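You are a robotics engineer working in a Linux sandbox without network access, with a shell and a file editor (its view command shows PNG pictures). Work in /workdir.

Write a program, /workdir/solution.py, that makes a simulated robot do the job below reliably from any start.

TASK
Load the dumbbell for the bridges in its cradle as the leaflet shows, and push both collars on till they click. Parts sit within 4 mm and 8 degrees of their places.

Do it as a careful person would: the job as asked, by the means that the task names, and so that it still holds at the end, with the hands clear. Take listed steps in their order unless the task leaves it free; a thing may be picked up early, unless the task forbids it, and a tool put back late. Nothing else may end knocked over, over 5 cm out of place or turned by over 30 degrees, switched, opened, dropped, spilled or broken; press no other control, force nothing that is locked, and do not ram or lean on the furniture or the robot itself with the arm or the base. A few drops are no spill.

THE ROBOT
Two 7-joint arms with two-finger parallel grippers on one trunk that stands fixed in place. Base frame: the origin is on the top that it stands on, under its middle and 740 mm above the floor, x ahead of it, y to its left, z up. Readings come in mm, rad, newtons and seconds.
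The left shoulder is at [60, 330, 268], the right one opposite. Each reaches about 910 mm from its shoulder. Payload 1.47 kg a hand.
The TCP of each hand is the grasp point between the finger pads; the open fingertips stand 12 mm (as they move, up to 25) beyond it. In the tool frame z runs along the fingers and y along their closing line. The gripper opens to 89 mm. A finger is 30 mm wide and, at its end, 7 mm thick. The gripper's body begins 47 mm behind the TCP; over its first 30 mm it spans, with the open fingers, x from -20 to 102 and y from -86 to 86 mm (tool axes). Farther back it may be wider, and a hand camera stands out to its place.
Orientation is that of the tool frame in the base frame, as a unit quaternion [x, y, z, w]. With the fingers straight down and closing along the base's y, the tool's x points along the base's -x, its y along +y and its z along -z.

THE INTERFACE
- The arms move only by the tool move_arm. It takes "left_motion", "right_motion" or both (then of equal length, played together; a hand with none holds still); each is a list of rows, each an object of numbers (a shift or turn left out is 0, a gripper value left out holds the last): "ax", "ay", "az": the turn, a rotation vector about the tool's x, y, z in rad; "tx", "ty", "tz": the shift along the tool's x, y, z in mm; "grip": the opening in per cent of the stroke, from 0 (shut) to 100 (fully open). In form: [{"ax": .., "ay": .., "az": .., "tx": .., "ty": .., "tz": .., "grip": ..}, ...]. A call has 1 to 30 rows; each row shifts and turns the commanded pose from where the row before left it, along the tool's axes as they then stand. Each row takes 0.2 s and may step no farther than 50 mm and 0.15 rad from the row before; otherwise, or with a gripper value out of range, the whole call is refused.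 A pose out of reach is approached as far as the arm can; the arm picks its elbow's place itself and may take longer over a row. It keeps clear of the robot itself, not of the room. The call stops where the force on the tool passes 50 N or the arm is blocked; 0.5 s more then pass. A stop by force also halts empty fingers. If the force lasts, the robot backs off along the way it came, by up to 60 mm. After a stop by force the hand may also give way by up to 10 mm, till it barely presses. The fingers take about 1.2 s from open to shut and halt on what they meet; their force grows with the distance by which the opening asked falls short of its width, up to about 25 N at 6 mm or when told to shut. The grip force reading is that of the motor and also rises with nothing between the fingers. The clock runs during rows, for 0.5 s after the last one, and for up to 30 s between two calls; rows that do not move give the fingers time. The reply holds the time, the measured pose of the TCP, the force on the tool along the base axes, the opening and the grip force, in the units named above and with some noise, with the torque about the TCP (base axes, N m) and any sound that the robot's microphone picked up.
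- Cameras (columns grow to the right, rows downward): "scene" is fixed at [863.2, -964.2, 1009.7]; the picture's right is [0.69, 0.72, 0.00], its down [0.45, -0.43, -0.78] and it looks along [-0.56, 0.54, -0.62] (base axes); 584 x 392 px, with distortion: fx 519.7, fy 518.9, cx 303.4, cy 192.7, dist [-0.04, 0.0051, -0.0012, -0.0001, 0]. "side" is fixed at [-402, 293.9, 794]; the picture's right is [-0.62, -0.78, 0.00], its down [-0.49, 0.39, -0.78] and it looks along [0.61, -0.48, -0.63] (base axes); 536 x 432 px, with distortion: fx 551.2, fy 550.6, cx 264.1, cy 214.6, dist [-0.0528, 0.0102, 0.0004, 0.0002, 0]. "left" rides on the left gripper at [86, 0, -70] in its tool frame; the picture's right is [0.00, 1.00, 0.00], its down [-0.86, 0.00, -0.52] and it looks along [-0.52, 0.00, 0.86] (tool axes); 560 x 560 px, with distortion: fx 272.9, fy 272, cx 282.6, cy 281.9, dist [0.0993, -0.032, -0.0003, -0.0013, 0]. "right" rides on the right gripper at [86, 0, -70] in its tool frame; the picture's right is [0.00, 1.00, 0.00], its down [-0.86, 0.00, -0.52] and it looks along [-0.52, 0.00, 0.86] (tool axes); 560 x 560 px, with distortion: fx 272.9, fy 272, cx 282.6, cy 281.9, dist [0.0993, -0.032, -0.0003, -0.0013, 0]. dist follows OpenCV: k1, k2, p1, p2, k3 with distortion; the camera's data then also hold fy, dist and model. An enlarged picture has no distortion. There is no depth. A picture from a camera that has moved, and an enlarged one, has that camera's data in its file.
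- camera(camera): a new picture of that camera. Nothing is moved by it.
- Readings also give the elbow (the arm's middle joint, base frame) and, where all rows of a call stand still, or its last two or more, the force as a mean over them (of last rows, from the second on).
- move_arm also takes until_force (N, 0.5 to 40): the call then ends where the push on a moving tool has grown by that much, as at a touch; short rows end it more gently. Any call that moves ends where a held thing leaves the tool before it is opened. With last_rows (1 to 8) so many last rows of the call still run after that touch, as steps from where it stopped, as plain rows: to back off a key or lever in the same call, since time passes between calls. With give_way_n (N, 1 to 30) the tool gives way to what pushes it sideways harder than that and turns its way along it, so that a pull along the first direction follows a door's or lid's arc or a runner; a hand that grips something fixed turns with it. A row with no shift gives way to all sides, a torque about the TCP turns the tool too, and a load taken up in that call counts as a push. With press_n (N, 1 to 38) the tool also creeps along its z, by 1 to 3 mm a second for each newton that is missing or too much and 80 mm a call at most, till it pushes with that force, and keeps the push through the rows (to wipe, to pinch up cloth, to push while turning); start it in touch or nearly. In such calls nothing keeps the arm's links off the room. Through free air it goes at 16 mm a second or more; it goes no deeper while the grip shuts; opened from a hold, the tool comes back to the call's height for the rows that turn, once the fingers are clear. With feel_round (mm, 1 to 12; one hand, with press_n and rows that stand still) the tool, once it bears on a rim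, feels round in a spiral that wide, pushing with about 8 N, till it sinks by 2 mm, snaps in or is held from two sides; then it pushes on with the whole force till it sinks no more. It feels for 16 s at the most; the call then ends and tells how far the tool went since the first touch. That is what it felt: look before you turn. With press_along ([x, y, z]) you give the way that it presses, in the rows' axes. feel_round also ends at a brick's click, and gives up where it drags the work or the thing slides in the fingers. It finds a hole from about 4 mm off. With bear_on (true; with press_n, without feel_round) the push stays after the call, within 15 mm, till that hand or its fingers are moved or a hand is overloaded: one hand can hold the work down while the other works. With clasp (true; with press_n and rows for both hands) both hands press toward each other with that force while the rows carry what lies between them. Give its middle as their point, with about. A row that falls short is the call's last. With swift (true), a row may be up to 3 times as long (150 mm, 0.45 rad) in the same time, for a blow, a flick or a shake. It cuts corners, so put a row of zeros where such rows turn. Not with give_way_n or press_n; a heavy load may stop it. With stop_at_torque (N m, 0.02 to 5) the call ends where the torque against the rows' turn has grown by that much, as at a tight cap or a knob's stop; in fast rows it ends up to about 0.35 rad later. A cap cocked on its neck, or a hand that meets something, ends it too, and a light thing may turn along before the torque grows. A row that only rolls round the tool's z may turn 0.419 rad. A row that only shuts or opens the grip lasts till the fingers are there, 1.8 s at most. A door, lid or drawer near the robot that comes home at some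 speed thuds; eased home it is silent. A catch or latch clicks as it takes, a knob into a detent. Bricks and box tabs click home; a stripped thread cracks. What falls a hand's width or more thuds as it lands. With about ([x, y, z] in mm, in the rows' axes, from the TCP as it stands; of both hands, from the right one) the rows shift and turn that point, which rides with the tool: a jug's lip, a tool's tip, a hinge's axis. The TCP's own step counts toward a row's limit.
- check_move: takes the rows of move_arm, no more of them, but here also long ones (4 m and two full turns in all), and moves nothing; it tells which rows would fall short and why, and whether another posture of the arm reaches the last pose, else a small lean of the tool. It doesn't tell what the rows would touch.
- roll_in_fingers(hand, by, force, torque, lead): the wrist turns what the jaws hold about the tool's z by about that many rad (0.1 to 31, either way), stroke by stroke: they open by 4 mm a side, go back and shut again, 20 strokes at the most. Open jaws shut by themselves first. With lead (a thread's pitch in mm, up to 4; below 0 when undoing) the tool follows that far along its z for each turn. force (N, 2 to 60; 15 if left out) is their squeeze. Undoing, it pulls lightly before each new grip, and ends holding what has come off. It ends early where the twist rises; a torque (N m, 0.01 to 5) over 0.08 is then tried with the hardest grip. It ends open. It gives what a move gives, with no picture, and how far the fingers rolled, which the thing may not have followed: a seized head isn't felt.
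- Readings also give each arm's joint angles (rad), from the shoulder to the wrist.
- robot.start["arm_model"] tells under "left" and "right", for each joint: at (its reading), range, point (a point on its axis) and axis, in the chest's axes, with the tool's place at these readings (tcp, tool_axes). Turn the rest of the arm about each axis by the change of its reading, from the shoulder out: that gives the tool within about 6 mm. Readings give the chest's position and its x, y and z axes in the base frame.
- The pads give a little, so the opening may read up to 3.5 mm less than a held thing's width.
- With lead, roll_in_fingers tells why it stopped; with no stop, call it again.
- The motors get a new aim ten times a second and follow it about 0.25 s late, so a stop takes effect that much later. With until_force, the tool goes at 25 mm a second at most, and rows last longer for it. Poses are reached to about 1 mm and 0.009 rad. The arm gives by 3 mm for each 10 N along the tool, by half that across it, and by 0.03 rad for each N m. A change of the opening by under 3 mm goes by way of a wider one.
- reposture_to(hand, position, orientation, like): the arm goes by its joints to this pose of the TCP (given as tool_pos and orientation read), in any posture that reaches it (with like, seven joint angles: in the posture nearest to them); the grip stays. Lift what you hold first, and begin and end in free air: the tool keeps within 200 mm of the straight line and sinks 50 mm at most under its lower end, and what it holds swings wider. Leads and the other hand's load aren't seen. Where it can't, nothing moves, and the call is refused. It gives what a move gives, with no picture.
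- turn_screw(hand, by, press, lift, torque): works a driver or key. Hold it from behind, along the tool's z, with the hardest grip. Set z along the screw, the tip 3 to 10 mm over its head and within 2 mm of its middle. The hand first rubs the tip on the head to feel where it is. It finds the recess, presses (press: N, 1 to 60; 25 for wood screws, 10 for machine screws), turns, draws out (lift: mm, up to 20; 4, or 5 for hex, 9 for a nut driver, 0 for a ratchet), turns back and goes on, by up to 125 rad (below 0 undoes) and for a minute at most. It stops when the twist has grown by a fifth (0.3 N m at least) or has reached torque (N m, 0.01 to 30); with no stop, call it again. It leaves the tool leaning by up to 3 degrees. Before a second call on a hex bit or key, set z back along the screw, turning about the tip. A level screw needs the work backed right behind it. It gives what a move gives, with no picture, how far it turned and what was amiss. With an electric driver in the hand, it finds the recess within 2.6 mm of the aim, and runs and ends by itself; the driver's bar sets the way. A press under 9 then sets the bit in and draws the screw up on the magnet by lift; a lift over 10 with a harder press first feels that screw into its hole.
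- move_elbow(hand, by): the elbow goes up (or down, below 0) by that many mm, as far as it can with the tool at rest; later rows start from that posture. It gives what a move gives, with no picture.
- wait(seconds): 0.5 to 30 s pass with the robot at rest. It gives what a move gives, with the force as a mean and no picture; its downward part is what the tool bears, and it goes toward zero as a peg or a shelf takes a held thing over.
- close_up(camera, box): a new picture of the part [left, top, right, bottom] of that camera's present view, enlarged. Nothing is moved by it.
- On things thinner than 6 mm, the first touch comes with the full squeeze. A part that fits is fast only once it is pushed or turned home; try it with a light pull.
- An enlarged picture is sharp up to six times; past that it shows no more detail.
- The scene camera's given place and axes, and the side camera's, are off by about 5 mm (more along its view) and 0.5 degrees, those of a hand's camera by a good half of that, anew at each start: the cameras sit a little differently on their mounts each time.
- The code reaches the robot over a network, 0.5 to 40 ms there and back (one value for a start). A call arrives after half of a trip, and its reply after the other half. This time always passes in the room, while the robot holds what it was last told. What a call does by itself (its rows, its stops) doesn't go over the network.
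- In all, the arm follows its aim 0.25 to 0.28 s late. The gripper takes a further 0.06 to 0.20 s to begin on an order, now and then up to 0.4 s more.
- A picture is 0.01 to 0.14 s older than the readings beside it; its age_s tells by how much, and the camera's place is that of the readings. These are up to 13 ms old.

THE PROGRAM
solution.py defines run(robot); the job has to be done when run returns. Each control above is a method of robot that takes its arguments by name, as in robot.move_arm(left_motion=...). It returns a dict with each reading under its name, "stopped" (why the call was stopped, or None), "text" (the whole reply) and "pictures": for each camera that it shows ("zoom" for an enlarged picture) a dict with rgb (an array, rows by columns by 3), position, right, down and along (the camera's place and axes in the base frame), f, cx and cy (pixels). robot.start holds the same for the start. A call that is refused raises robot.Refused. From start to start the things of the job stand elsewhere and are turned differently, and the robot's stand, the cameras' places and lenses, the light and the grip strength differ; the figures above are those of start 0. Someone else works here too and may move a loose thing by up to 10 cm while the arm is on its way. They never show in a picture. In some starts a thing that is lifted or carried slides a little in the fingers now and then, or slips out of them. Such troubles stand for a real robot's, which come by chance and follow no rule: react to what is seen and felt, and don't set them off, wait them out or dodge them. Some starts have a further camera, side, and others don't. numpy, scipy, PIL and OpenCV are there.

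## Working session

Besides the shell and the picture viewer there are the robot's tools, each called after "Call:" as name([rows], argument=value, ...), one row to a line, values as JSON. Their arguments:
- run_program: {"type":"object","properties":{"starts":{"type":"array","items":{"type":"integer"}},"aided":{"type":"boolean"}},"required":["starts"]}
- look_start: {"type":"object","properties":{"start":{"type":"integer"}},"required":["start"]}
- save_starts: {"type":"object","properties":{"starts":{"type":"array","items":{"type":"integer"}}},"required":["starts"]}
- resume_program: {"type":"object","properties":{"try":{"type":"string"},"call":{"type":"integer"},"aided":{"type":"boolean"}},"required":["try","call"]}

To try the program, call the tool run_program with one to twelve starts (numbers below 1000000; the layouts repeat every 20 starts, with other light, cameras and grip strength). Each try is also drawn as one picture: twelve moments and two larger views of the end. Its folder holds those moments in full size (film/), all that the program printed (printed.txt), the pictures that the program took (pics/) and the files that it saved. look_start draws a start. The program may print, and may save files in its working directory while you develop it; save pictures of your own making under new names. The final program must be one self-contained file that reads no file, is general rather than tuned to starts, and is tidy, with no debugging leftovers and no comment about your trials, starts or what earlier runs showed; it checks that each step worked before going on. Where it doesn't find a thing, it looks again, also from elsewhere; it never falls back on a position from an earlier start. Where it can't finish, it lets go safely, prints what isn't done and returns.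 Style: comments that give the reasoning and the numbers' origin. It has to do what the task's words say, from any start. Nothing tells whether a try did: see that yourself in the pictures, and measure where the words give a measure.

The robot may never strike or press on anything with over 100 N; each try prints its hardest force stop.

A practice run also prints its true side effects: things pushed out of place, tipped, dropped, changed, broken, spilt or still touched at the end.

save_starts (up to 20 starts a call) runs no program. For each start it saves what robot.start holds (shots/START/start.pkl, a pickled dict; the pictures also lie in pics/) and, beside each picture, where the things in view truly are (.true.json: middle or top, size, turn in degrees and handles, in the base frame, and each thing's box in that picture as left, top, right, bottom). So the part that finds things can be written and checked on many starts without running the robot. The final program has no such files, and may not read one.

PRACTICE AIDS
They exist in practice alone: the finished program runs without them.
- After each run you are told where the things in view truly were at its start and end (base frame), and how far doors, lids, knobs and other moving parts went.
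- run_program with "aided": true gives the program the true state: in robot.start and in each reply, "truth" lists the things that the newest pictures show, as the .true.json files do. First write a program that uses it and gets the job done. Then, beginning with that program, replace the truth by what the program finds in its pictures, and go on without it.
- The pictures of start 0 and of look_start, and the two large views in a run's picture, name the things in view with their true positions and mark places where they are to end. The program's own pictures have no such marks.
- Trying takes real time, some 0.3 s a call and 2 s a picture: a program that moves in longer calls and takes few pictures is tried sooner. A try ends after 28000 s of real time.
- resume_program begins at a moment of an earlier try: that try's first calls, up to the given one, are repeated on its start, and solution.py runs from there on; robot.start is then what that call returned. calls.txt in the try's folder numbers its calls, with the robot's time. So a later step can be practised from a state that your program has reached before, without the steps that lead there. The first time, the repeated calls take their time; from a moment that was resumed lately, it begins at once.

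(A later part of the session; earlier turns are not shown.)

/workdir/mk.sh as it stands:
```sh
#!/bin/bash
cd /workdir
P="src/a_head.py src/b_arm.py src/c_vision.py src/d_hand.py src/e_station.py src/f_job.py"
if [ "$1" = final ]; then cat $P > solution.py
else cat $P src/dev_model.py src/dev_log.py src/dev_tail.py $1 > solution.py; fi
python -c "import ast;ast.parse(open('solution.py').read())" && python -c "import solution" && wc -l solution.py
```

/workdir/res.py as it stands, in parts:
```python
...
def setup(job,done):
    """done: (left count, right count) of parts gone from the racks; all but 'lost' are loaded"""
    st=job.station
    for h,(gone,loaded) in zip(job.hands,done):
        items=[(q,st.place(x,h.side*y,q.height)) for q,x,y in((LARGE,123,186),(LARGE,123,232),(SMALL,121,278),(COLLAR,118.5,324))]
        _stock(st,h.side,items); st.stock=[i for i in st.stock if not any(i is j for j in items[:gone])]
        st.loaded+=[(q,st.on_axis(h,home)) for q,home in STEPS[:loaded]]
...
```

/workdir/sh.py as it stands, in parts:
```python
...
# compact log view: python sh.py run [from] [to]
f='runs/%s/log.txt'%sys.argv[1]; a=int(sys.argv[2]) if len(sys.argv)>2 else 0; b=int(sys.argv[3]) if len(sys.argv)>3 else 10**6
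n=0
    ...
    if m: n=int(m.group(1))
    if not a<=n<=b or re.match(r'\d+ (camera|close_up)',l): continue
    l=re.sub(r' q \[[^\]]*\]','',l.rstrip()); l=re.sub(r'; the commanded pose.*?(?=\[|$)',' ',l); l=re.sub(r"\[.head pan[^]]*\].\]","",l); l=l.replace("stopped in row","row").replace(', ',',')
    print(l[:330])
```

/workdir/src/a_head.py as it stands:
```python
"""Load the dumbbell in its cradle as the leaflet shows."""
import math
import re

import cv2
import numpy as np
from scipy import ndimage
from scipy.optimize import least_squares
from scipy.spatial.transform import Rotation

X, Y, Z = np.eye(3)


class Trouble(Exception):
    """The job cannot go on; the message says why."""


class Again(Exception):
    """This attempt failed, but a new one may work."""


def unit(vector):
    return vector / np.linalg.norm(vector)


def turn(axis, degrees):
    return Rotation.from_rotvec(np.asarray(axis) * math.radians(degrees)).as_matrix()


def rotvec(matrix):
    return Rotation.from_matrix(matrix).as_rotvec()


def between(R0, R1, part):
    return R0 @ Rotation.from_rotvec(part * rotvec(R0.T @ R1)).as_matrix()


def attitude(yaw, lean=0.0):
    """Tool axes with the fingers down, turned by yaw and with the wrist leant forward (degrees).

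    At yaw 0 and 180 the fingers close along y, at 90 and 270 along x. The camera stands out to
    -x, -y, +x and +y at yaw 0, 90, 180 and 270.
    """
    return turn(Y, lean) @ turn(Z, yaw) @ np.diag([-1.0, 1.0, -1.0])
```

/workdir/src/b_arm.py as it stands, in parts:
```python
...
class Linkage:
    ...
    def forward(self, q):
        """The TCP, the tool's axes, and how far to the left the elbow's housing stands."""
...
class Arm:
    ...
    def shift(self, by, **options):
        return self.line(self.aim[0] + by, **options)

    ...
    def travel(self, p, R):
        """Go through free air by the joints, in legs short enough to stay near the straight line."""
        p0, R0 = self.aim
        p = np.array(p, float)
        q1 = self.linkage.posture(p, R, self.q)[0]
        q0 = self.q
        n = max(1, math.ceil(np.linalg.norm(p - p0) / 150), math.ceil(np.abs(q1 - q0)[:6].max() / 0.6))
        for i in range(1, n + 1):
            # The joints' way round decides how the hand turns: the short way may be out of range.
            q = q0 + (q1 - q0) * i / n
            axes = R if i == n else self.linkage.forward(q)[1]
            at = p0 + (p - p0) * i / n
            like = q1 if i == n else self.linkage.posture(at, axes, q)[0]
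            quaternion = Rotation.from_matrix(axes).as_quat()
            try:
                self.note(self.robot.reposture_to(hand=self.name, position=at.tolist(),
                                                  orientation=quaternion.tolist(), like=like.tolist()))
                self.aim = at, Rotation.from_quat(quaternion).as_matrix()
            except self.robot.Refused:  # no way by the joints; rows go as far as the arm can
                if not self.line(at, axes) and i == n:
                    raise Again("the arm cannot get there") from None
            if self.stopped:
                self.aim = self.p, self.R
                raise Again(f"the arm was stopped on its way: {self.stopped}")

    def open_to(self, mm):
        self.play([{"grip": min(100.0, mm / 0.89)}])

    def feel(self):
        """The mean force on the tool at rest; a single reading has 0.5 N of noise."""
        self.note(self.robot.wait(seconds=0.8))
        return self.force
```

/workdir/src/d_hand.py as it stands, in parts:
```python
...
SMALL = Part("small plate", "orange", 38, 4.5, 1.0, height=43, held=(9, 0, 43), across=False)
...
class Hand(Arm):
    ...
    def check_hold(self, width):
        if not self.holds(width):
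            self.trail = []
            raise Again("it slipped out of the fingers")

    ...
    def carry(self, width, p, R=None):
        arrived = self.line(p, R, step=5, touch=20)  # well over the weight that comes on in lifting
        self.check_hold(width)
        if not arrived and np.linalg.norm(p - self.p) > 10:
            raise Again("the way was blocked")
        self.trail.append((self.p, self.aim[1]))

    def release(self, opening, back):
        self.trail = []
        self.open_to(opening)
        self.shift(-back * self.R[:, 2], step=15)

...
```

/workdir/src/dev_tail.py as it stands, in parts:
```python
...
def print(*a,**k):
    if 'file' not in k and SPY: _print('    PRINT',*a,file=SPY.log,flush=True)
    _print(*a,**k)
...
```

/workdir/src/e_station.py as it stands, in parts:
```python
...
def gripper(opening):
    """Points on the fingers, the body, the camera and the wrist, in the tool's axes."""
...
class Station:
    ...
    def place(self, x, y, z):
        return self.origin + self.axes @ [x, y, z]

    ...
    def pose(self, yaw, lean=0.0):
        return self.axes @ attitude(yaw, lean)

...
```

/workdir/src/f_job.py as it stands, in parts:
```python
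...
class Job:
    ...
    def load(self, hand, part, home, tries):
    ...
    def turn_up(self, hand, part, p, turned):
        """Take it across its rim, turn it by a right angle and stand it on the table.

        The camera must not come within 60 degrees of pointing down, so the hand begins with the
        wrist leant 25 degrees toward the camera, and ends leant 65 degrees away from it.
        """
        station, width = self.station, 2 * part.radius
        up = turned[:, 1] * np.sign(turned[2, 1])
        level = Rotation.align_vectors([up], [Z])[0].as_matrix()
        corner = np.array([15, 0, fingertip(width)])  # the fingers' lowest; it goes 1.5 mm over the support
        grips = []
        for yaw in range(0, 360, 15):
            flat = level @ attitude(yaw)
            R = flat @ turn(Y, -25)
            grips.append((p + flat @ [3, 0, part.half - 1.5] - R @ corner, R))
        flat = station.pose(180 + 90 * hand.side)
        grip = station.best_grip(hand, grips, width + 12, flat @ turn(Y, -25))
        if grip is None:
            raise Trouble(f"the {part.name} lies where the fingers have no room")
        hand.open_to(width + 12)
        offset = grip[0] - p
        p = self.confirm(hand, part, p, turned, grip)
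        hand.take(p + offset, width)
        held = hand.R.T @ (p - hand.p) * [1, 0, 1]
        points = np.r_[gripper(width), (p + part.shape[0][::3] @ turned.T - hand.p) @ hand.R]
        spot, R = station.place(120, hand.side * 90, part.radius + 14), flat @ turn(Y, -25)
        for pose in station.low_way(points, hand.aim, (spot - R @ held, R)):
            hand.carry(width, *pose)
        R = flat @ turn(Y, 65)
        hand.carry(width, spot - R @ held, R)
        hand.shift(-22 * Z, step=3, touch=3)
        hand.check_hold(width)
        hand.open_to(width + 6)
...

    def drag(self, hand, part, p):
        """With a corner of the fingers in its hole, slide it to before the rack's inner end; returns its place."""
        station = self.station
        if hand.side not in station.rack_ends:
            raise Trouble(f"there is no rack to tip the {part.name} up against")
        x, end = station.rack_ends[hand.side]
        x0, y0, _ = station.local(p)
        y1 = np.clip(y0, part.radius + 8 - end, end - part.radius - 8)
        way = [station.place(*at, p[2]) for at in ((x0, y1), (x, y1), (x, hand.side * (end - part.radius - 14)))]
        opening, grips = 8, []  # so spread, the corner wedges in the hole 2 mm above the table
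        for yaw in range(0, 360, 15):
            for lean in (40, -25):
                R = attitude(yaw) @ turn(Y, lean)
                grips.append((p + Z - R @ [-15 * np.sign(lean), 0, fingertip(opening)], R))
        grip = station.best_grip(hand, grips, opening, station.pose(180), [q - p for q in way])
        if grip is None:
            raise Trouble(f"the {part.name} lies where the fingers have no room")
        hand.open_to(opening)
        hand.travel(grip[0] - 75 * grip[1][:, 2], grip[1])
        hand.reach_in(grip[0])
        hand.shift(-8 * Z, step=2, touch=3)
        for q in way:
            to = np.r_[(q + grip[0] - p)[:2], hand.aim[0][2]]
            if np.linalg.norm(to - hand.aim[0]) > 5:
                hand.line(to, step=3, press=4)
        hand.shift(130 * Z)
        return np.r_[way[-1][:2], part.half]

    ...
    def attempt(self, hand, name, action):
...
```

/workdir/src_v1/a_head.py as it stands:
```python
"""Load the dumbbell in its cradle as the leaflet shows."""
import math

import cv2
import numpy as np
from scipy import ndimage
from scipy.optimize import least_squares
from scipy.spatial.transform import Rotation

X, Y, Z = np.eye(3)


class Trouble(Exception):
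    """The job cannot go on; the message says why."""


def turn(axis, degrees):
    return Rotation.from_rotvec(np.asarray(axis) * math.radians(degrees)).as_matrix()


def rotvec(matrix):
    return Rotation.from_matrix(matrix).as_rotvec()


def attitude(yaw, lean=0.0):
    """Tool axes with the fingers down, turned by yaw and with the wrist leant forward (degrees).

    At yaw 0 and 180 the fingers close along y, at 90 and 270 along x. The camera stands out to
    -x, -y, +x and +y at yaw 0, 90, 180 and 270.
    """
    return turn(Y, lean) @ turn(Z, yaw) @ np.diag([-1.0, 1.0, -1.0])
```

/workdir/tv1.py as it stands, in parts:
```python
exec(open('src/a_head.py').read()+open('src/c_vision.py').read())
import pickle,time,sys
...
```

View /workdir/runs/026_start7/film.png

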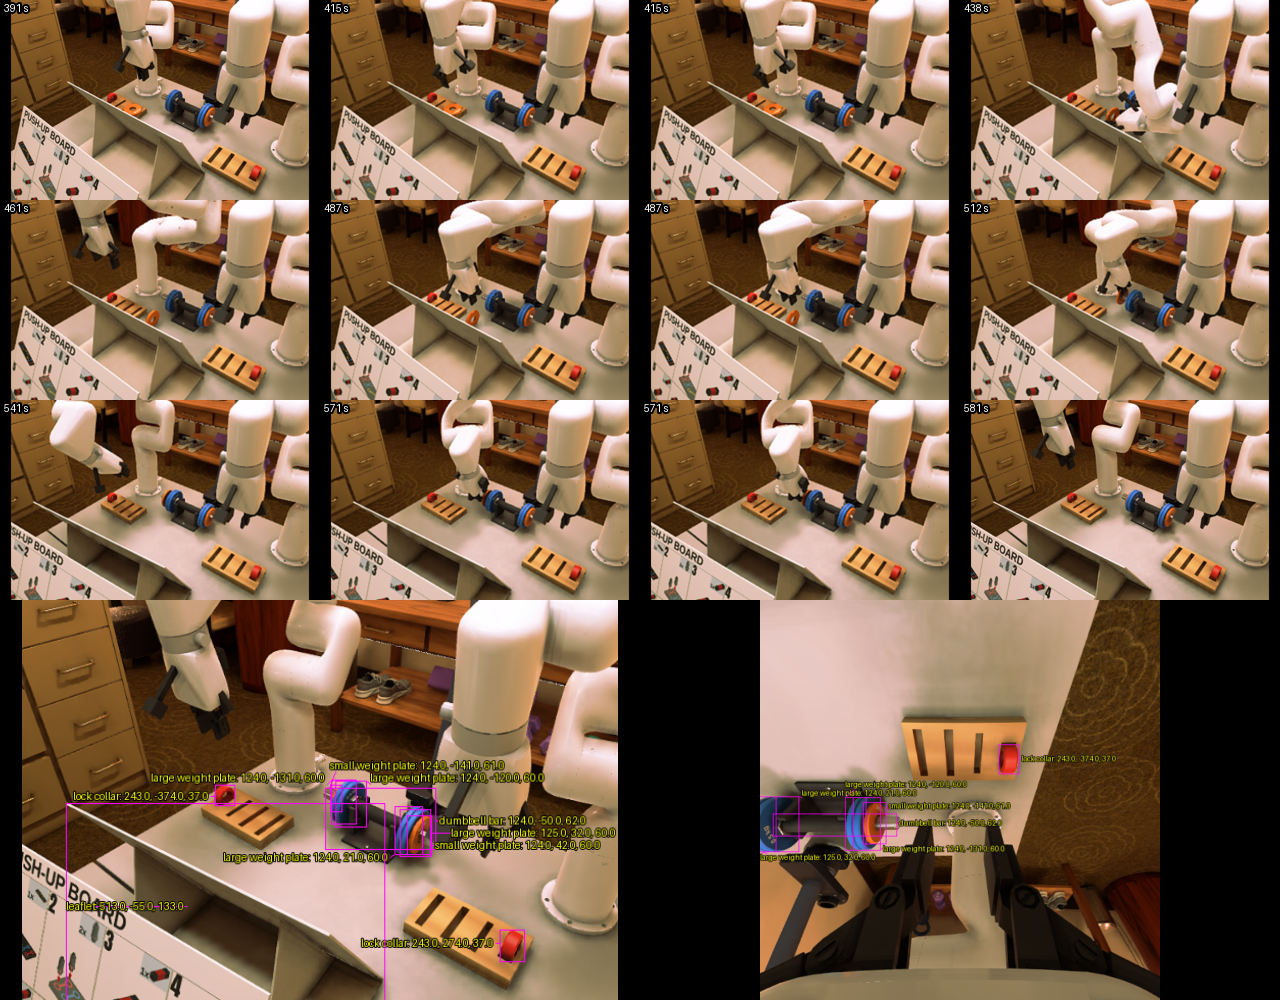

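```bash
cd /workdir && awk '/^(2[0-9]|3[0-9]|4[0-9]|6[0-9]|7[0-9]|8[0-9]) /||/changed.*leaflet/' runs/026_start7/log.txt | sed -E 's/F \[[^]]*\] M \[[^]]*\]//' | cut -c1-200 | sed -n 1,90p
```

```text
20 427s move r [243.9, -253.6, 61.8]  w 74.6 q [ 0.02 -0.48  0.02  3.03  0.53  0.87  0.67] W347  
      changed [('small', 244, -140, 53, -122, 0), ('leaflet', 671, -50, 133, 90, 0)]
21 433s move r [244.2, -136.0, 70.6]  w 74.6 q [ 1.01 -0.58 -0.43  3.16  0.45  0.29  1.76] W347  
22 438s move r [244.5, -120.9, 49.1]  w 74.3 q [ 0.91  0.6   0.27  2.05 -0.46  1.65  3.06] W347  
23 440s move r [245.0, -122.1, 35.7]  w 74.3 q [ 0.91  0.63  0.27  2.05 -0.47  1.63  3.07] W347 stopped in row 6 (right hand): UNTIL; the commanded pose now lies on the row's line, as far along as the
24 441s move r [244.6, -121.6, 35.6]  w 82.0 q [ 0.92  0.63  0.27  2.05 -0.47  1.63  3.07] W347  
25 442s wait r [244.6, -121.6, 35.6]  w 82.0 q [ 0.92  0.63  0.27  2.05 -0.47  1.63  3.07] W347  
26 443s move r [244.6, -121.6, 35.6]  w 86.0 q [ 0.92  0.63  0.27  2.05 -0.47  1.63  3.07] W347  
27 445s move r [243.9, -85.6, 54.9]  w 86.0 q [ 0.95  0.66  0.27  1.92 -0.44  1.73  3.06] W347  
28 447s move r [243.2, -85.2, 143.2]  w 86.0 q [ 2.12  0.76 -1.04  1.95  0.01  1.76  2.43] W347  
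29 451s move r [244.5, -139.9, 202.6]  w 86.0 q [ 3.05  0.99 -2.41  2.69  0.61  1.35  1.78] W347  
30 452s move r [244.2, -139.8, 202.1]  w 88.6 q [ 3.06  0.99 -2.41  2.69  0.61  1.35  1.79] W347  
31 453s move r [244.2, -139.8, 202.1]  w 88.6 q [ 3.06  0.99 -2.41  2.69  0.61  1.35  1.79] W347  
32 456s repo r [263.5, -193.3, 221.6]  w 88.6 q [ 2.37  1.46 -2.31  2.6   0.83  1.85  0.67] W347  
33 reposture_to REFUSED it found no way there; nothing moved
34 458s move r [281.8, -246.7, 241.2]  w 88.6 q [ 2.34  1.2  -2.38  2.56  0.64  1.71  0.1 ] W347  
35 460s repo r [300.1, -299.7, 260.1]  w 88.6 q [ 1.83  1.3  -2.32  2.42  0.68  1.93 -0.83] W347  
36 461s wait r [300.1, -299.7, 260.1]  w 88.6 q [ 1.83  1.3  -2.32  2.42  0.68  1.93 -0.82] W347  
37 close_up {'camera': 'right', 'box': [0, 0, 560, 560]}
38 reposture_to REFUSED it found no way there; nothing moved
39 465s move r [270.2, -232.9, 228.6]  w 88.6 q [ 2.25  1.26 -2.32  2.55  0.7   1.83  0.3 ] W347  
40 467s repo r [240.7, -166.8, 199.5]  w 88.6 q [ 2.38  1.42 -2.22  2.57  0.87  1.93  1.25] W347  
41 468s wait r [240.8, -166.9, 199.6]  w 88.6 q [ 2.39  1.42 -2.22  2.57  0.87  1.93  1.25] W347  
42 close_up {'camera': 'right', 'box': [157, 167, 348, 358]}
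      changed [('leaflet', 671, -50, 133, 90, 0)]
43 471s repo r [275.9, -131.6, 199.9]  w 88.6 q [ 2.4   1.18 -2.12  2.46  0.88  1.75 -0.17] W347  
44 472s wait r [275.8, -131.6, 199.8]  w 88.6 q [ 2.4   1.18 -2.12  2.46  0.88  1.75 -0.17] W347  
45 close_up {'camera': 'right', 'box': [183, 131, 382, 330]}
46 474s repo r [240.0, -96.2, 200.0]  w 88.6 q [ 2.58  1.17 -2.13  2.47  0.89  1.74 -1.58] W347  
47 476s wait r [240.2, -96.4, 200.0]  w 88.6 q [ 2.58  1.17 -2.13  2.47  0.89  1.74 -1.58] W347  
48 close_up {'camera': 'right', 'box': [218, 167, 409, 358]}
49 483s move r [240.2, -96.4, 199.9]  w 30.2 q [ 2.58  1.17 -2.13  2.47  0.89  1.74 -1.58] W347  
      changed [('leaflet', 671, -50, 133, 90, 0)]
60 499s move r [240.6, -194.6, 121.9]  w 8.9 q [ 2.49  1.25 -2.05  2.76  0.95  1.64 -0.31] W347  
61 504s move r [130.9, -191.3, 106.1]  w 8.9 q [ 2.85  1.57 -2.1   2.96  1.    1.97 -0.14] W347  
62 506s wait r [130.9, -191.4, 106.4]  w 8.9 q [ 2.85  1.57 -2.1   2.96  1.    1.97 -0.14] W347  
63 close_up {'camera': 'right', 'box': [155, 169, 410, 423]}
64 507s move r [129.5, -189.5, 104.4]  w 8.9 q [ 2.86  1.57 -2.09  2.96  1.02  1.97 -0.13] W347  
65 507s move r [128.9, -190.6, 103.8]  w 8.9 q [ 2.87  1.57 -2.09  2.97  1.02  1.97 -0.13] W347  
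66 509s wait r [128.9, -190.4, 103.9]  w 8.9 q [ 2.87  1.57 -2.09  2.97  1.02  1.97 -0.13] W347  
67 510s move r [128.9, -187.9, 103.9]  w 8.9 q [ 2.86  1.57 -2.08  2.96  1.02  1.97 -0.12] W347 stopped in row 4 (right hand): UNTIL; the commanded pose now lies on the row's line, as far along as the
68 511s wait r [128.9, -187.8, 103.9]  w 8.9 q [ 2.86  1.57 -2.08  2.96  1.02  1.97 -0.12] W347  
69 512s move r [128.7, -187.6, 103.9]  w 8.9 q [ 2.86  1.57 -2.08  2.96  1.02  1.97 -0.12] W347 stopped in row 3 (right hand): UNTIL; the commanded pose now lies on the row's line, as far along as the
70 514s wait r [128.6, -187.9, 103.5]  w 8.9 q [ 2.87  1.57 -2.08  2.96  1.03  1.97 -0.12] W347  
71 515s move r [128.7, -187.4, 104.0]  w 8.9 q [ 2.87  1.58 -2.08  2.96  1.03  1.97 -0.11] W347 stopped in row 3 (right hand): UNTIL; the commanded pose now lies on the row's line, as far along as the
72 516s wait r [128.7, -187.4, 104.1]  w 8.9 q [ 2.87  1.58 -2.08  2.96  1.03  1.97 -0.11] W347  
73 517s move r [128.7, -186.5, 103.8]  w 8.9 q [ 2.87  1.58 -2.08  2.96  1.03  1.97 -0.11] W347 stopped in row 3 (right hand): UNTIL; the commanded pose now lies on the row's line, as far along as the
74 519s wait r [128.5, -187.0, 103.3]  w 8.9 q [ 2.87  1.57 -2.08  2.96  1.03  1.97 -0.12] W347  
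75 520s move r [128.3, -191.3, 103.4]  w 8.9 q [ 2.88  1.58 -2.09  2.97  1.02  1.97 -0.12] W347  
76 521s wait r [128.3, -191.3, 103.4]  w 8.9 q [ 2.88  1.58 -2.09  2.97  1.02  1.97 -0.12] W347  
77 close_up {'camera': 'right', 'box': [153, 169, 412, 428]}
78 522s move r [128.9, -192.4, 106.8]  w 8.9 q [ 2.87  1.58 -2.11  2.96  1.    1.98 -0.13] W347  
79 523s move r [128.3, -191.2, 107.3]  w 8.9 q [ 2.87  1.58 -2.11  2.96  1.    1.98 -0.12] W347  
80 524s wait r [128.3, -191.3, 107.3]  w 8.9 q [ 2.87  1.58 -2.11  2.96  1.    1.98 -0.12] W347  
81 527s move r [129.2, -159.1, 105.8]  w 8.9 q [ 2.86  1.56 -2.04  2.89  1.09  1.98 -0.06] W347  
82 528s wait r [129.2, -159.2, 106.1]  w 8.9 q [ 2.86  1.56 -2.04  2.89  1.09  1.98 -0.06] W347  
83 529s move r [129.2, -159.4, 106.1]  w 17.0 q [ 2.86  1.56 -2.04  2.89  1.09  1.98 -0.06] W347  
84 530s move r [147.7, -159.8, 163.4]  w 17.0 q [ 2.72  1.47 -2.22  2.76  0.89  2.02 -0.12] W347  
85 532s repo r [150.1, -163.8, 161.5]  w 17.0 q [ 2.25  0.97 -1.78  2.45  0.7   2.1  -0.64] W347  
      changed [('leaflet', 433, -66, 133, -87, 0)]
86 534s repo r [129.3, -198.5, 124.3]  w 17.0 q [ 1.48  0.69 -0.94  2.36  0.51  2.03 -0.68] W347 stopped (right hand): the arm was blocked; the commanded pose is now the measured one ['the right wrist
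87 535s move r [129.5, -198.4, 124.3]  w 26.4 q [ 1.48  0.69 -0.94  2.36  0.51  2.03 -0.68] W347  ['stops so far: 1']
      changed [('leaflet', 509, -54, 133, -84, 0)]
88 537s move r [217.0, -182.2, 132.8]  w 26.4 q [ 1.26  0.83 -0.88  2.03  0.46  2.18 -0.7 ] W347  ['the right wrist leant on something, up to 9 N', 'stops so far: 1']
      changed [('leaflet', 513, -55, 133, -83, 0)]
89 539s repo r [245.4, -221.0, 174.6]  w 26.4 q [ 0.28  0.28  0.01  2.16  0.2   1.94 -0.29] W347  ['the right wrist leant on something, up to 15 N', 'stops so far: 1']
```

```bash
cd /workdir && cat src/dev_model.py | cut -c1-2500
```

```text
ARM_MODEL={'left': {'at': [0.61104, 0.04049, 0.21869, 1.58842, -0.00873, 1.51372, -2.31204], 'range': [[-3.05433, 3.05433], [-2.02458, 2.05949], [-3.05433, 3.05433], [-0.05236, 3.15905], [-3.05433, 3.05433], [-1.65806, 3.10669], [-3.05433, 3.05433]], 'point': [[60.0, 330.0, 0.0], [60.0, 330.0, 0.0], [69.7, 323.2, 292.8], [105.1, 284.5, 290.7], [339.4, 29.4, 348.6], [339.4, 29.4, 348.6], [390.7, -26.7, 251.6]], 'axis': [[0.0, 0.0, -1.0], [0.5737, 0.8191, 0.0], [-0.0331, 0.0232, -0.9992], [0.7375, 0.6753, -0.0088], [-0.6738, 0.7367, 0.057], [0.7379, 0.6749, 0.0], [0.0, 0.0, 1.0]], 'slides': [False, False, False, False, False, False, False], 'tcp': [390.7, -26.7, 101.8], 'tool_axes': [[-1.0, 0.0004, 0.0], [0.0004, 1.0, 0.0], [0.0, 0.0, -1.0]]}, 'right': {'at': [-1.28404, -0.25953, 0.03072, 2.1663, 0.00838, 1.23465, 1.88443], 'range': [[-3.05433, 3.05433], [-2.02458, 2.05949], [-3.05433, 3.05433], [-0.05236, 3.15905], [-3.05433, 3.05433], [-1.65806, 3.10669], [-3.05433, 3.05433]], 'point': [[60.0, -330.0, 0.0], [60.0, -330.0, 0.0], [38.7, -257.9, 283.2], [54.6, -306.1, 296.7], [162.9, -637.8, 256.8], [162.9, -637.8, 256.8], [186.3, -710.1, 159.8]], 'axis':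 [[0.0, 0.0, 1.0], [0.9592, 0.2828, 0.0], [-0.0725, 0.2461, 0.9665], [0.9504, 0.3111, -0.0079], [0.2912, -0.898, -0.3299], [0.9512, 0.3085, 0.0], [0.0, 0.0, -1.0]], 'slides': [False, False, False, False, False, False, False], 'tcp': [186.3, -710.1, 10.0], 'tool_axes': [[-1.0, 0.0, 0.0], [0.0, 1.0, 0.0], [0.0, 0.0, -1.0]]}}
```

```bash
cd /workdir && python - <<'E'
s=open('src/b_arm.py').read()
old=s[s.index("            # The joints' way round decides"):s.index("            at = p0 + (p - p0) * i / n")]
new="""            # The joints' way round decides how the hand rolls (the short way may be out of range),
            # but the fingers keep pointing between their first and last direction.
            q = q0 + (q1 - q0) * i / n
            axes = self.linkage.forward(q)[1]
            axes = R if i == n else align(axes[:, 2], (n - i) * R0[:, 2] + i * R[:, 2]) @ axes
"""
s=s.replace(old,new)
open('src/b_arm.py','w').write(s)
s=open('src/a_head.py').read()
s=s.replace('''def between(''','''def align(old, new):
    """The least turn that brings one direction to another."""
    return Rotation.from_rotvec(unit(np.cross(old, new) + 1e-12)
                                * math.atan2(np.linalg.norm(np.cross(old, new)), old @ new)).as_matrix()


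def between(''')
open('src/a_head.py','w').write(s)
s=open('src/f_job.py').read()
old=s[s.index("        points = np.r_[gripper(width), (p + part.shape[0][::3] @ turned.T"):s.index("    def drag(")]
new='''        hand.carry(width, hand.aim[0] + (130 - p[2]) * Z)
        other = self.right if hand is self.left else self.left  # the wrist will lean into its side
        other.travel(station.place(175, other.side * 350, 300), station.pose(180, 10))
        spot, R = station.place(120, hand.side * 110, part.radius), flat @ turn(Y, 65)
        hand.travel(spot + 70 * Z - R @ held, R)
        hand.carry(width, spot + 12 * Z - R @ held)
        hand.shift(-20 * Z, step=3, touch=3)
        hand.check_hold(width)
        hand.open_to(width + 6)
        hand.feel()  # between the fingers it comes to rest
        hand.release(width + 10, 40)
        hand.shift(60 * Z)
        hand.travel(spot + 200 * Z, station.pose(180, 10))

'''
s=s.replace(old,new).replace("level = Rotation.align_vectors([up], [Z])[0].as_matrix()","level = align(Z, up)")
open('src/f_job.py','w').write(s)
E
cat > tmp/b1.py <<'E'
def body(job,spy):
    setup(job,[(3,3),(3,2)]); h=job.right
    job.missing.append('x'); job.attempt(h,'x',lambda t: job.load(h,SMALL,91,1))
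E
python res.py 019_start7 tmp/b1.py
```

```text
1212 solution.py
[125.02765791933452, -49.807463357085105, 0.0]
```

Call:
resume_program(try="019_start7", call=248, aided=true)

```text
start 7: the program ran to its end; ended at 527 s after 87 calls; force stops 0; side effects: none; picture: runs/028_start7/film.png
truly, at the start (base frame, mm): dumbbell bar middle [229.0, -65.0, 20.0], turned -178.0 degrees; large weight plate middle [248.0, 136.0, 53.0], turned 180.0 degrees; large weight plate middle [248.0, 182.0, 53.0], turned -180.0 degrees; small weight plate middle [247.0, 228.0, 43.0], turned 180.0 degrees; large weight plate middle [248.0, -236.0, 53.0], turned 180.0 degrees; large weight plate middle [248.0, -282.0, 53.0], turned 180.0 degrees; small weight plate middle [243.0, -328.0, 43.0], turned 0.0 degrees; lock collar middle [243.0, 274.0, 37.0], turned 180.0 degrees; lock collar middle [243.0, -374.0, 37.0], turned 0.0 degrees; leaflet middle [415.0, -67.0, 133.0], turned -89.0 degrees
truly, at the end (base frame, mm): dumbbell bar middle [124.0, -48.0, 62.0], turned -180.0 degrees; large weight plate middle [124.0, 22.0, 60.0], turned -180.0 degrees; large weight plate middle [124.0, 33.0, 60.0], turned -180.0 degrees; small weight plate middle [124.0, 43.0, 60.0], turned -180.0 degrees; large weight plate middle [124.0, -119.0, 60.0], turned -180.0 degrees; large weight plate middle [124.0, -130.0, 60.0], turned -180.0 degrees; small weight plate middle [124.0, -140.0, 61.0], turned -180.0 degrees; lock collar middle [243.0, 274.0, 37.0], turned -180.0 degrees; lock collar middle [243.0, -374.0, 37.0], turned 0.0 degrees; leaflet middle [415.0, -67.0, 133.0], turned -89.0 degrees
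x: the small plate had to be stood up
calls 84 maxW 347
```

```bash
cd /workdir && cat > sq.py <<'E'
import sys,re
# log view with joints: python sq.py run [from] [to]
f='runs/%s/log.txt'%sys.argv[1]; a=int(sys.argv[2]) if len(sys.argv)>2 else 0; b=int(sys.argv[3]) if len(sys.argv)>3 else 10**6
n=0
for l in open(f):
    m=re.match(r'(\d+) ',l)
    if m: n=int(m.group(1))
    if not a<=n<=b or re.match(r'\d+ (camera|close_up)',l) or ' wait ' in l or "671" in l: continue
    l=re.sub(r' F \[[^\]]*\] M \[[^\]]*\]','',l.rstrip()); l=re.sub(r'; the commanded pose.*?(?=\[|$)',' ',l); l=re.sub(' +',' ',l.replace(', ',','))
    print(l[:200])
E
python sq.py 028_start7 18 60; ./mk.sh final
```

```text
18 421s move r [240.4,-248.3,45.4] w 87.9 q [ 0.07 -0.41 0.03 3.05 0.6 0.78 0.64] W347
19 423s move r [240.3,-248.4,47.0] w 74.6 q [ 0.06 -0.41 0.03 3.05 0.59 0.79 0.66] W347
 changed [('small',243,-251,130,-92,1)]
20 428s move r [241.5,-248.3,147.3] w 74.6 q [-0.03 -0.79 0.03 2.93 0.42 1.25 0.85] W347
 changed [('small',242,-250,130,-92,1)]
21 429s repo l [300.2,300.8,300.5] w 32.0 q [-0.4 -0.73 0.35 2.38 0.21 1.63 -0.16] W333
 changed [('small',243,-222,118,-97,27)]
22 431s repo r [241.6,-212.4,132.5] w 74.6 q [ 0.53 -0.64 0.02 2.86 0.05 1.11 1.68] W333
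 changed [('small',245,-194,113,-110,62)]
23 433s repo r [243.1,-177.3,118.3] w 74.6 q [ 0.92 -0.08 0.05 2.51 -0.29 1.36 2.35] W333
24 434s repo r [245.4,-141.4,104.2] w 74.6 q [ 1.44 0.41 -0.29 2.16 -0.31 1.65 2.83] W333
 changed [('small',245,-159,50,180,90)]
25 437s move r [245.3,-141.3,47.0] w 74.6 q [ 1.41 0.56 -0.27 2.15 -0.29 1.52 2.85] W333
 changed [('small',245,-158,38,-180,90)]
26 439s move r [245.3,-140.4,34.8] w 74.6 q [ 1.41 0.6 -0.26 2.14 -0.28 1.5 2.86] W333 stopped in row 6 (right hand): UNTIL 
 changed [('small',244,-158,37,180,90)]
27 440s move r [245.3,-140.4,34.8] w 81.1 q [ 1.41 0.6 -0.26 2.14 -0.28 1.49 2.86] W333
29 442s move r [245.3,-140.4,34.7] w 85.6 q [ 1.41 0.6 -0.26 2.14 -0.28 1.49 2.86] W333
30 444s move r [244.4,-104.5,51.7] w 85.6 q [ 1.42 0.62 -0.25 2.01 -0.26 1.6 2.85] W333
31 445s move r [244.2,-106.2,114.0] w 85.6 q [ 1.44 0.47 -0.26 2.03 -0.28 1.72 2.82] W333
32 447s repo r [244.7,-132.3,174.4] w 85.6 q [ 0.98 -0.15 0.02 2.37 -0.2 1.47 1.8 ] W333
33 449s repo r [244.9,-160.2,237.5] w 85.6 q [ 0.66 -0.67 -0.01 2.57 0.1 1.37 0.62] W333
 PRINT x: the small plate had to be stood up
34 450s move r [244.8,-160.1,237.5] w 88.7 q [ 0.66 -0.67 -0.01 2.57 0.1 1.37 0.62] W333
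35 451s move r [244.8,-160.1,237.5] w 88.7 q [ 0.66 -0.67 -0.01 2.57 0.1 1.37 0.62] W333
36 452s repo r [272.1,-230.0,249.1] w 88.7 q [ 0.39 -0.72 -0.02 2.56 0.06 1.45 0.37] W333
37 453s repo r [299.7,-300.3,259.7] w 88.7 q [ 0.1 -0.67 -0.01 2.51 0.02 1.48 0.1 ] W333
40 458s repo r [241.7,-185.8,200.0] w 88.7 q [ 0.56 -0.71 0.02 2.71 0.11 1.3 2.1 ] W333
43 462s repo r [276.2,-151.0,200.1] w 88.7 q [ 0.65 -0.52 -0.04 2.58 0.09 1.22 0.58] W333
46 466s repo r [241.4,-115.7,200.5] w 88.7 q [ 0.79 -0.54 -0.01 2.6 0.12 1.2 -0.84] W333
 FIT locate v8 [ 244.61 -157.49 36.8 ] moved [-0.09 -0.34 1.8 ] axis [-0. 1. 0.] share 0.95 [('small',[244.0,-158.0,37.0],180.0,90)]
49 475s move r [241.5,-115.9,200.4] w 29.9 q [ 0.79 -0.53 -0.01 2.6 0.12 1.2 -0.84] W333
50 477s repo r [260.4,-157.8,153.6] w 29.9 q [ 0.61 -0.49 0. 2.7 0.14 1.1 0.54] W333
 FIT confirm v9 [ 244.58 -157.5 37.2 ] moved [-0.04 -0.01 0.4 ] axis [-0. 1. 0.] share 0.97 [('small',[244.0,-158.0,37.0],180.0,90)]
53 480s move r [253.9,-158.7,120.3] w 29.9 q [ 0.62 -0.44 0.01 2.77 0.15 0.99 0.52] W333
54 480s move r [253.0,-158.4,120.2] w 29.9 q [ 0.62 -0.44 0.01 2.77 0.16 0.98 0.53] W333
55 482s move r [244.5,-157.2,81.5] w 29.9 q [ 0.64 -0.35 0.03 2.84 0.19 0.83 0.52] W333
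 changed [('small',244,-157,37,180,91)]
56 484s move r [244.5,-157.2,81.5] w 8.7 q [ 0.64 -0.35 0.03 2.84 0.19 0.83 0.52] W333
 changed [('small',244,-158,77,180,90)]
57 487s move r [244.6,-157.6,120.7] w 8.7 q [ 0.62 -0.47 0.03 2.79 0.17 0.99 0.54] W333
 changed [('small',244,-158,76,180,90)]
 FIT part_in_hand v10 [ 244.69 -156.78 76.66] moved [0.11 0.71 0.46] axis [ 0. -1. -0.] share 0.84 [('small',[244.0,-158.0,76.0],180.0,90)]
 FIT part_in_hand v10 [ 244.57 -156.78 76.6 ] moved [ 7.67 0.7 17.17] axis [ 0. -1. -0.] share 0.81 [('small',[244.0,-158.0,76.0],180.0,90)]
 changed [('small',240,-195,78,180,90)]
60 490s move r [240.4,-194.9,121.5] w 8.7 q [ 0.56 -0.58 -0.02 2.86 0.12 1.04 0.47] W333
 changed [('small',125,-194,61,179,91)]
1120 solution.py
```

Call:
run_program(starts=[101,104])

```text
start 101: the program ran to its end; ended at 546 s after 349 calls; force stops 0; side effects: none; picture: runs/029_start101/film.png
truly, at the start (base frame, mm): dumbbell bar middle [240.0, -74.0, 20.0], turned 178.0 degrees; large weight plate middle [248.0, 136.0, 53.0], turned 180.0 degrees; large weight plate middle [248.0, 182.0, 53.0], turned 180.0 degrees; small weight plate middle [247.0, 228.0, 43.0], turned 180.0 degrees; large weight plate middle [247.0, -236.0, 53.0], turned 180.0 degrees; large weight plate middle [247.0, -282.0, 53.0], turned 180.0 degrees; small weight plate middle [243.0, -328.0, 43.0], turned 0.0 degrees; lock collar middle [243.0, 274.0, 37.0], turned 180.0 degrees; lock collar middle [243.0, -374.0, 37.0], turned 0.0 degrees; leaflet middle [415.0, -61.0, 133.0], turned -91.0 degrees
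truly, at the end (base frame, mm): dumbbell bar middle [125.0, -49.0, 62.0], turned 180.0 degrees; large weight plate middle [125.0, 21.0, 60.0], turned 180.0 degrees; large weight plate middle [125.0, 32.0, 60.0], turned 180.0 degrees; small weight plate middle [125.0, 43.0, 60.0], turned 180.0 degrees; large weight plate middle [125.0, -120.0, 60.0], turned -180.0 degrees; large weight plate middle [125.0, -131.0, 60.0], turned -180.0 degrees; small weight plate middle [125.0, -141.0, 61.0], turned -180.0 degrees; lock collar middle [125.0, 59.0, 62.0], turned 0.0 degrees; lock collar middle [125.0, -157.0, 62.0], turned 180.0 degrees; leaflet middle [415.0, -61.0, 133.0], turned -91.0 degrees
The dumbbell is loaded, and both collars clicked.

start 104: the program ran to its end; ended at 595 s after 389 calls; force stops 0; side effects: none; picture: runs/029_start104/film.png
truly, at the start (base frame, mm): dumbbell bar middle [272.0, 7.0, 20.0], turned -175.0 degrees; large weight plate middle [248.0, 186.0, 53.0], turned 180.0 degrees; large weight plate middle [248.0, 232.0, 53.0], turned 180.0 degrees; small weight plate middle [247.0, 278.0, 43.0], turned 180.0 degrees; large weight plate middle [248.0, -186.0, 53.0], turned 180.0 degrees; large weight plate middle [247.0, -232.0, 53.0], turned 180.0 degrees; small weight plate middle [243.0, -278.0, 43.0], turned 0.0 degrees; lock collar middle [243.0, 324.0, 37.0], turned 180.0 degrees; lock collar middle [243.0, -324.0, 37.0], turned 0.0 degrees; leaflet middle [416.0, 0.0, 133.0], turned -90.0 degrees; leaflet middle [671.0, 0.0, 133.0], turned 90.0 degrees
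truly, at the end (base frame, mm): dumbbell bar middle [125.0, 1.0, 62.0], turned -180.0 degrees; large weight plate middle [124.0, 71.0, 60.0], turned -180.0 degrees; large weight plate middle [124.0, 82.0, 60.0], turned -180.0 degrees; small weight plate middle [124.0, 92.0, 60.0], turned -180.0 degrees; large weight plate middle [125.0, -70.0, 60.0], turned -180.0 degrees; large weight plate middle [125.0, -81.0, 60.0], turned -180.0 degrees; small weight plate middle [125.0, -91.0, 61.0], turned -180.0 degrees; lock collar middle [124.0, 108.0, 62.0], turned 0.0 degrees; lock collar middle [125.0, -107.0, 62.0], turned -180.0 degrees; leaflet middle [416.0, 0.0, 133.0], turned -90.0 degrees
the bar: it slipped out of the fingers
The dumbbell is loaded, and both collars clicked.
```

```bash
cd /workdir && cp solution.py tmp/baseline_029.py && ./mk.sh
```

```text
1190 solution.py
```

Call:
run_program(starts=[3], aided=true)

```text
start 3: the program ran to its end; ended at 480 s after 316 calls; force stops 0; side effects: bell bar is still touched; picture: runs/030_start3/film.png
truly, at the start (base frame, mm): dumbbell bar middle [248.0, -156.0, 20.0], turned -164.0 degrees; large weight plate middle [248.0, 36.0, 53.0], turned 180.0 degrees; large weight plate middle [248.0, 82.0, 53.0], turned 180.0 degrees; small weight plate middle [247.0, 128.0, 43.0], turned 180.0 degrees; large weight plate middle [247.0, -336.0, 53.0], turned 180.0 degrees; large weight plate middle [247.0, -382.0, 53.0], turned 180.0 degrees; small weight plate middle [243.0, -428.0, 43.0], turned 0.0 degrees; lock collar middle [243.0, 174.0, 37.0], turned 180.0 degrees; lock collar middle [243.0, -474.0, 37.0], turned 0.0 degrees; leaflet middle [416.0, -150.0, 133.0], turned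 -90.0 degrees; leaflet middle [671.0, -150.0, 133.0], turned 90.0 degrees
truly, at the end (base frame, mm): dumbbell bar middle [126.0, -148.0, 65.0], turned -161.0 degrees; large weight plate middle [126.0, -75.0, 59.0], turned -162.0 degrees; large weight plate middle [248.0, 82.0, 53.0], turned 180.0 degrees; small weight plate middle [247.0, 128.0, 43.0], turned 180.0 degrees; large weight plate middle [245.0, -336.0, 52.0], turned 0.0 degrees; large weight plate middle [247.0, -382.0, 53.0], turned 180.0 degrees; small weight plate middle [243.0, -428.0, 43.0], turned 0.0 degrees; lock collar middle [243.0, 174.0, 37.0], turned 180.0 degrees; lock collar middle [243.0, -474.0, 37.0], turned 0.0 degrees; leaflet middle [416.0, -150.0, 133.0], turned -90.0 degrees
the right large plate at 70 mm: the way was blocked
the right large plate at 70 mm: the way was blocked
the right large plate at 70 mm: the way was blocked
the right large plate at 70 mm: the way was blocked
the right large plate at 70 mm: the way was blocked
the right large plate at 70 mm: the way was blocked
Stopped: 6 attempts at the right large plate at 70 mm failed. Not in place: the right large plate at 70 mm, the left large plate at 81 mm, the right large plate at 81 mm, the left small plate at 91 mm, the right small plate at 91 mm, the left collar at 106 mm, the right collar at 106 mm.
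calls 316 maxW 375
```

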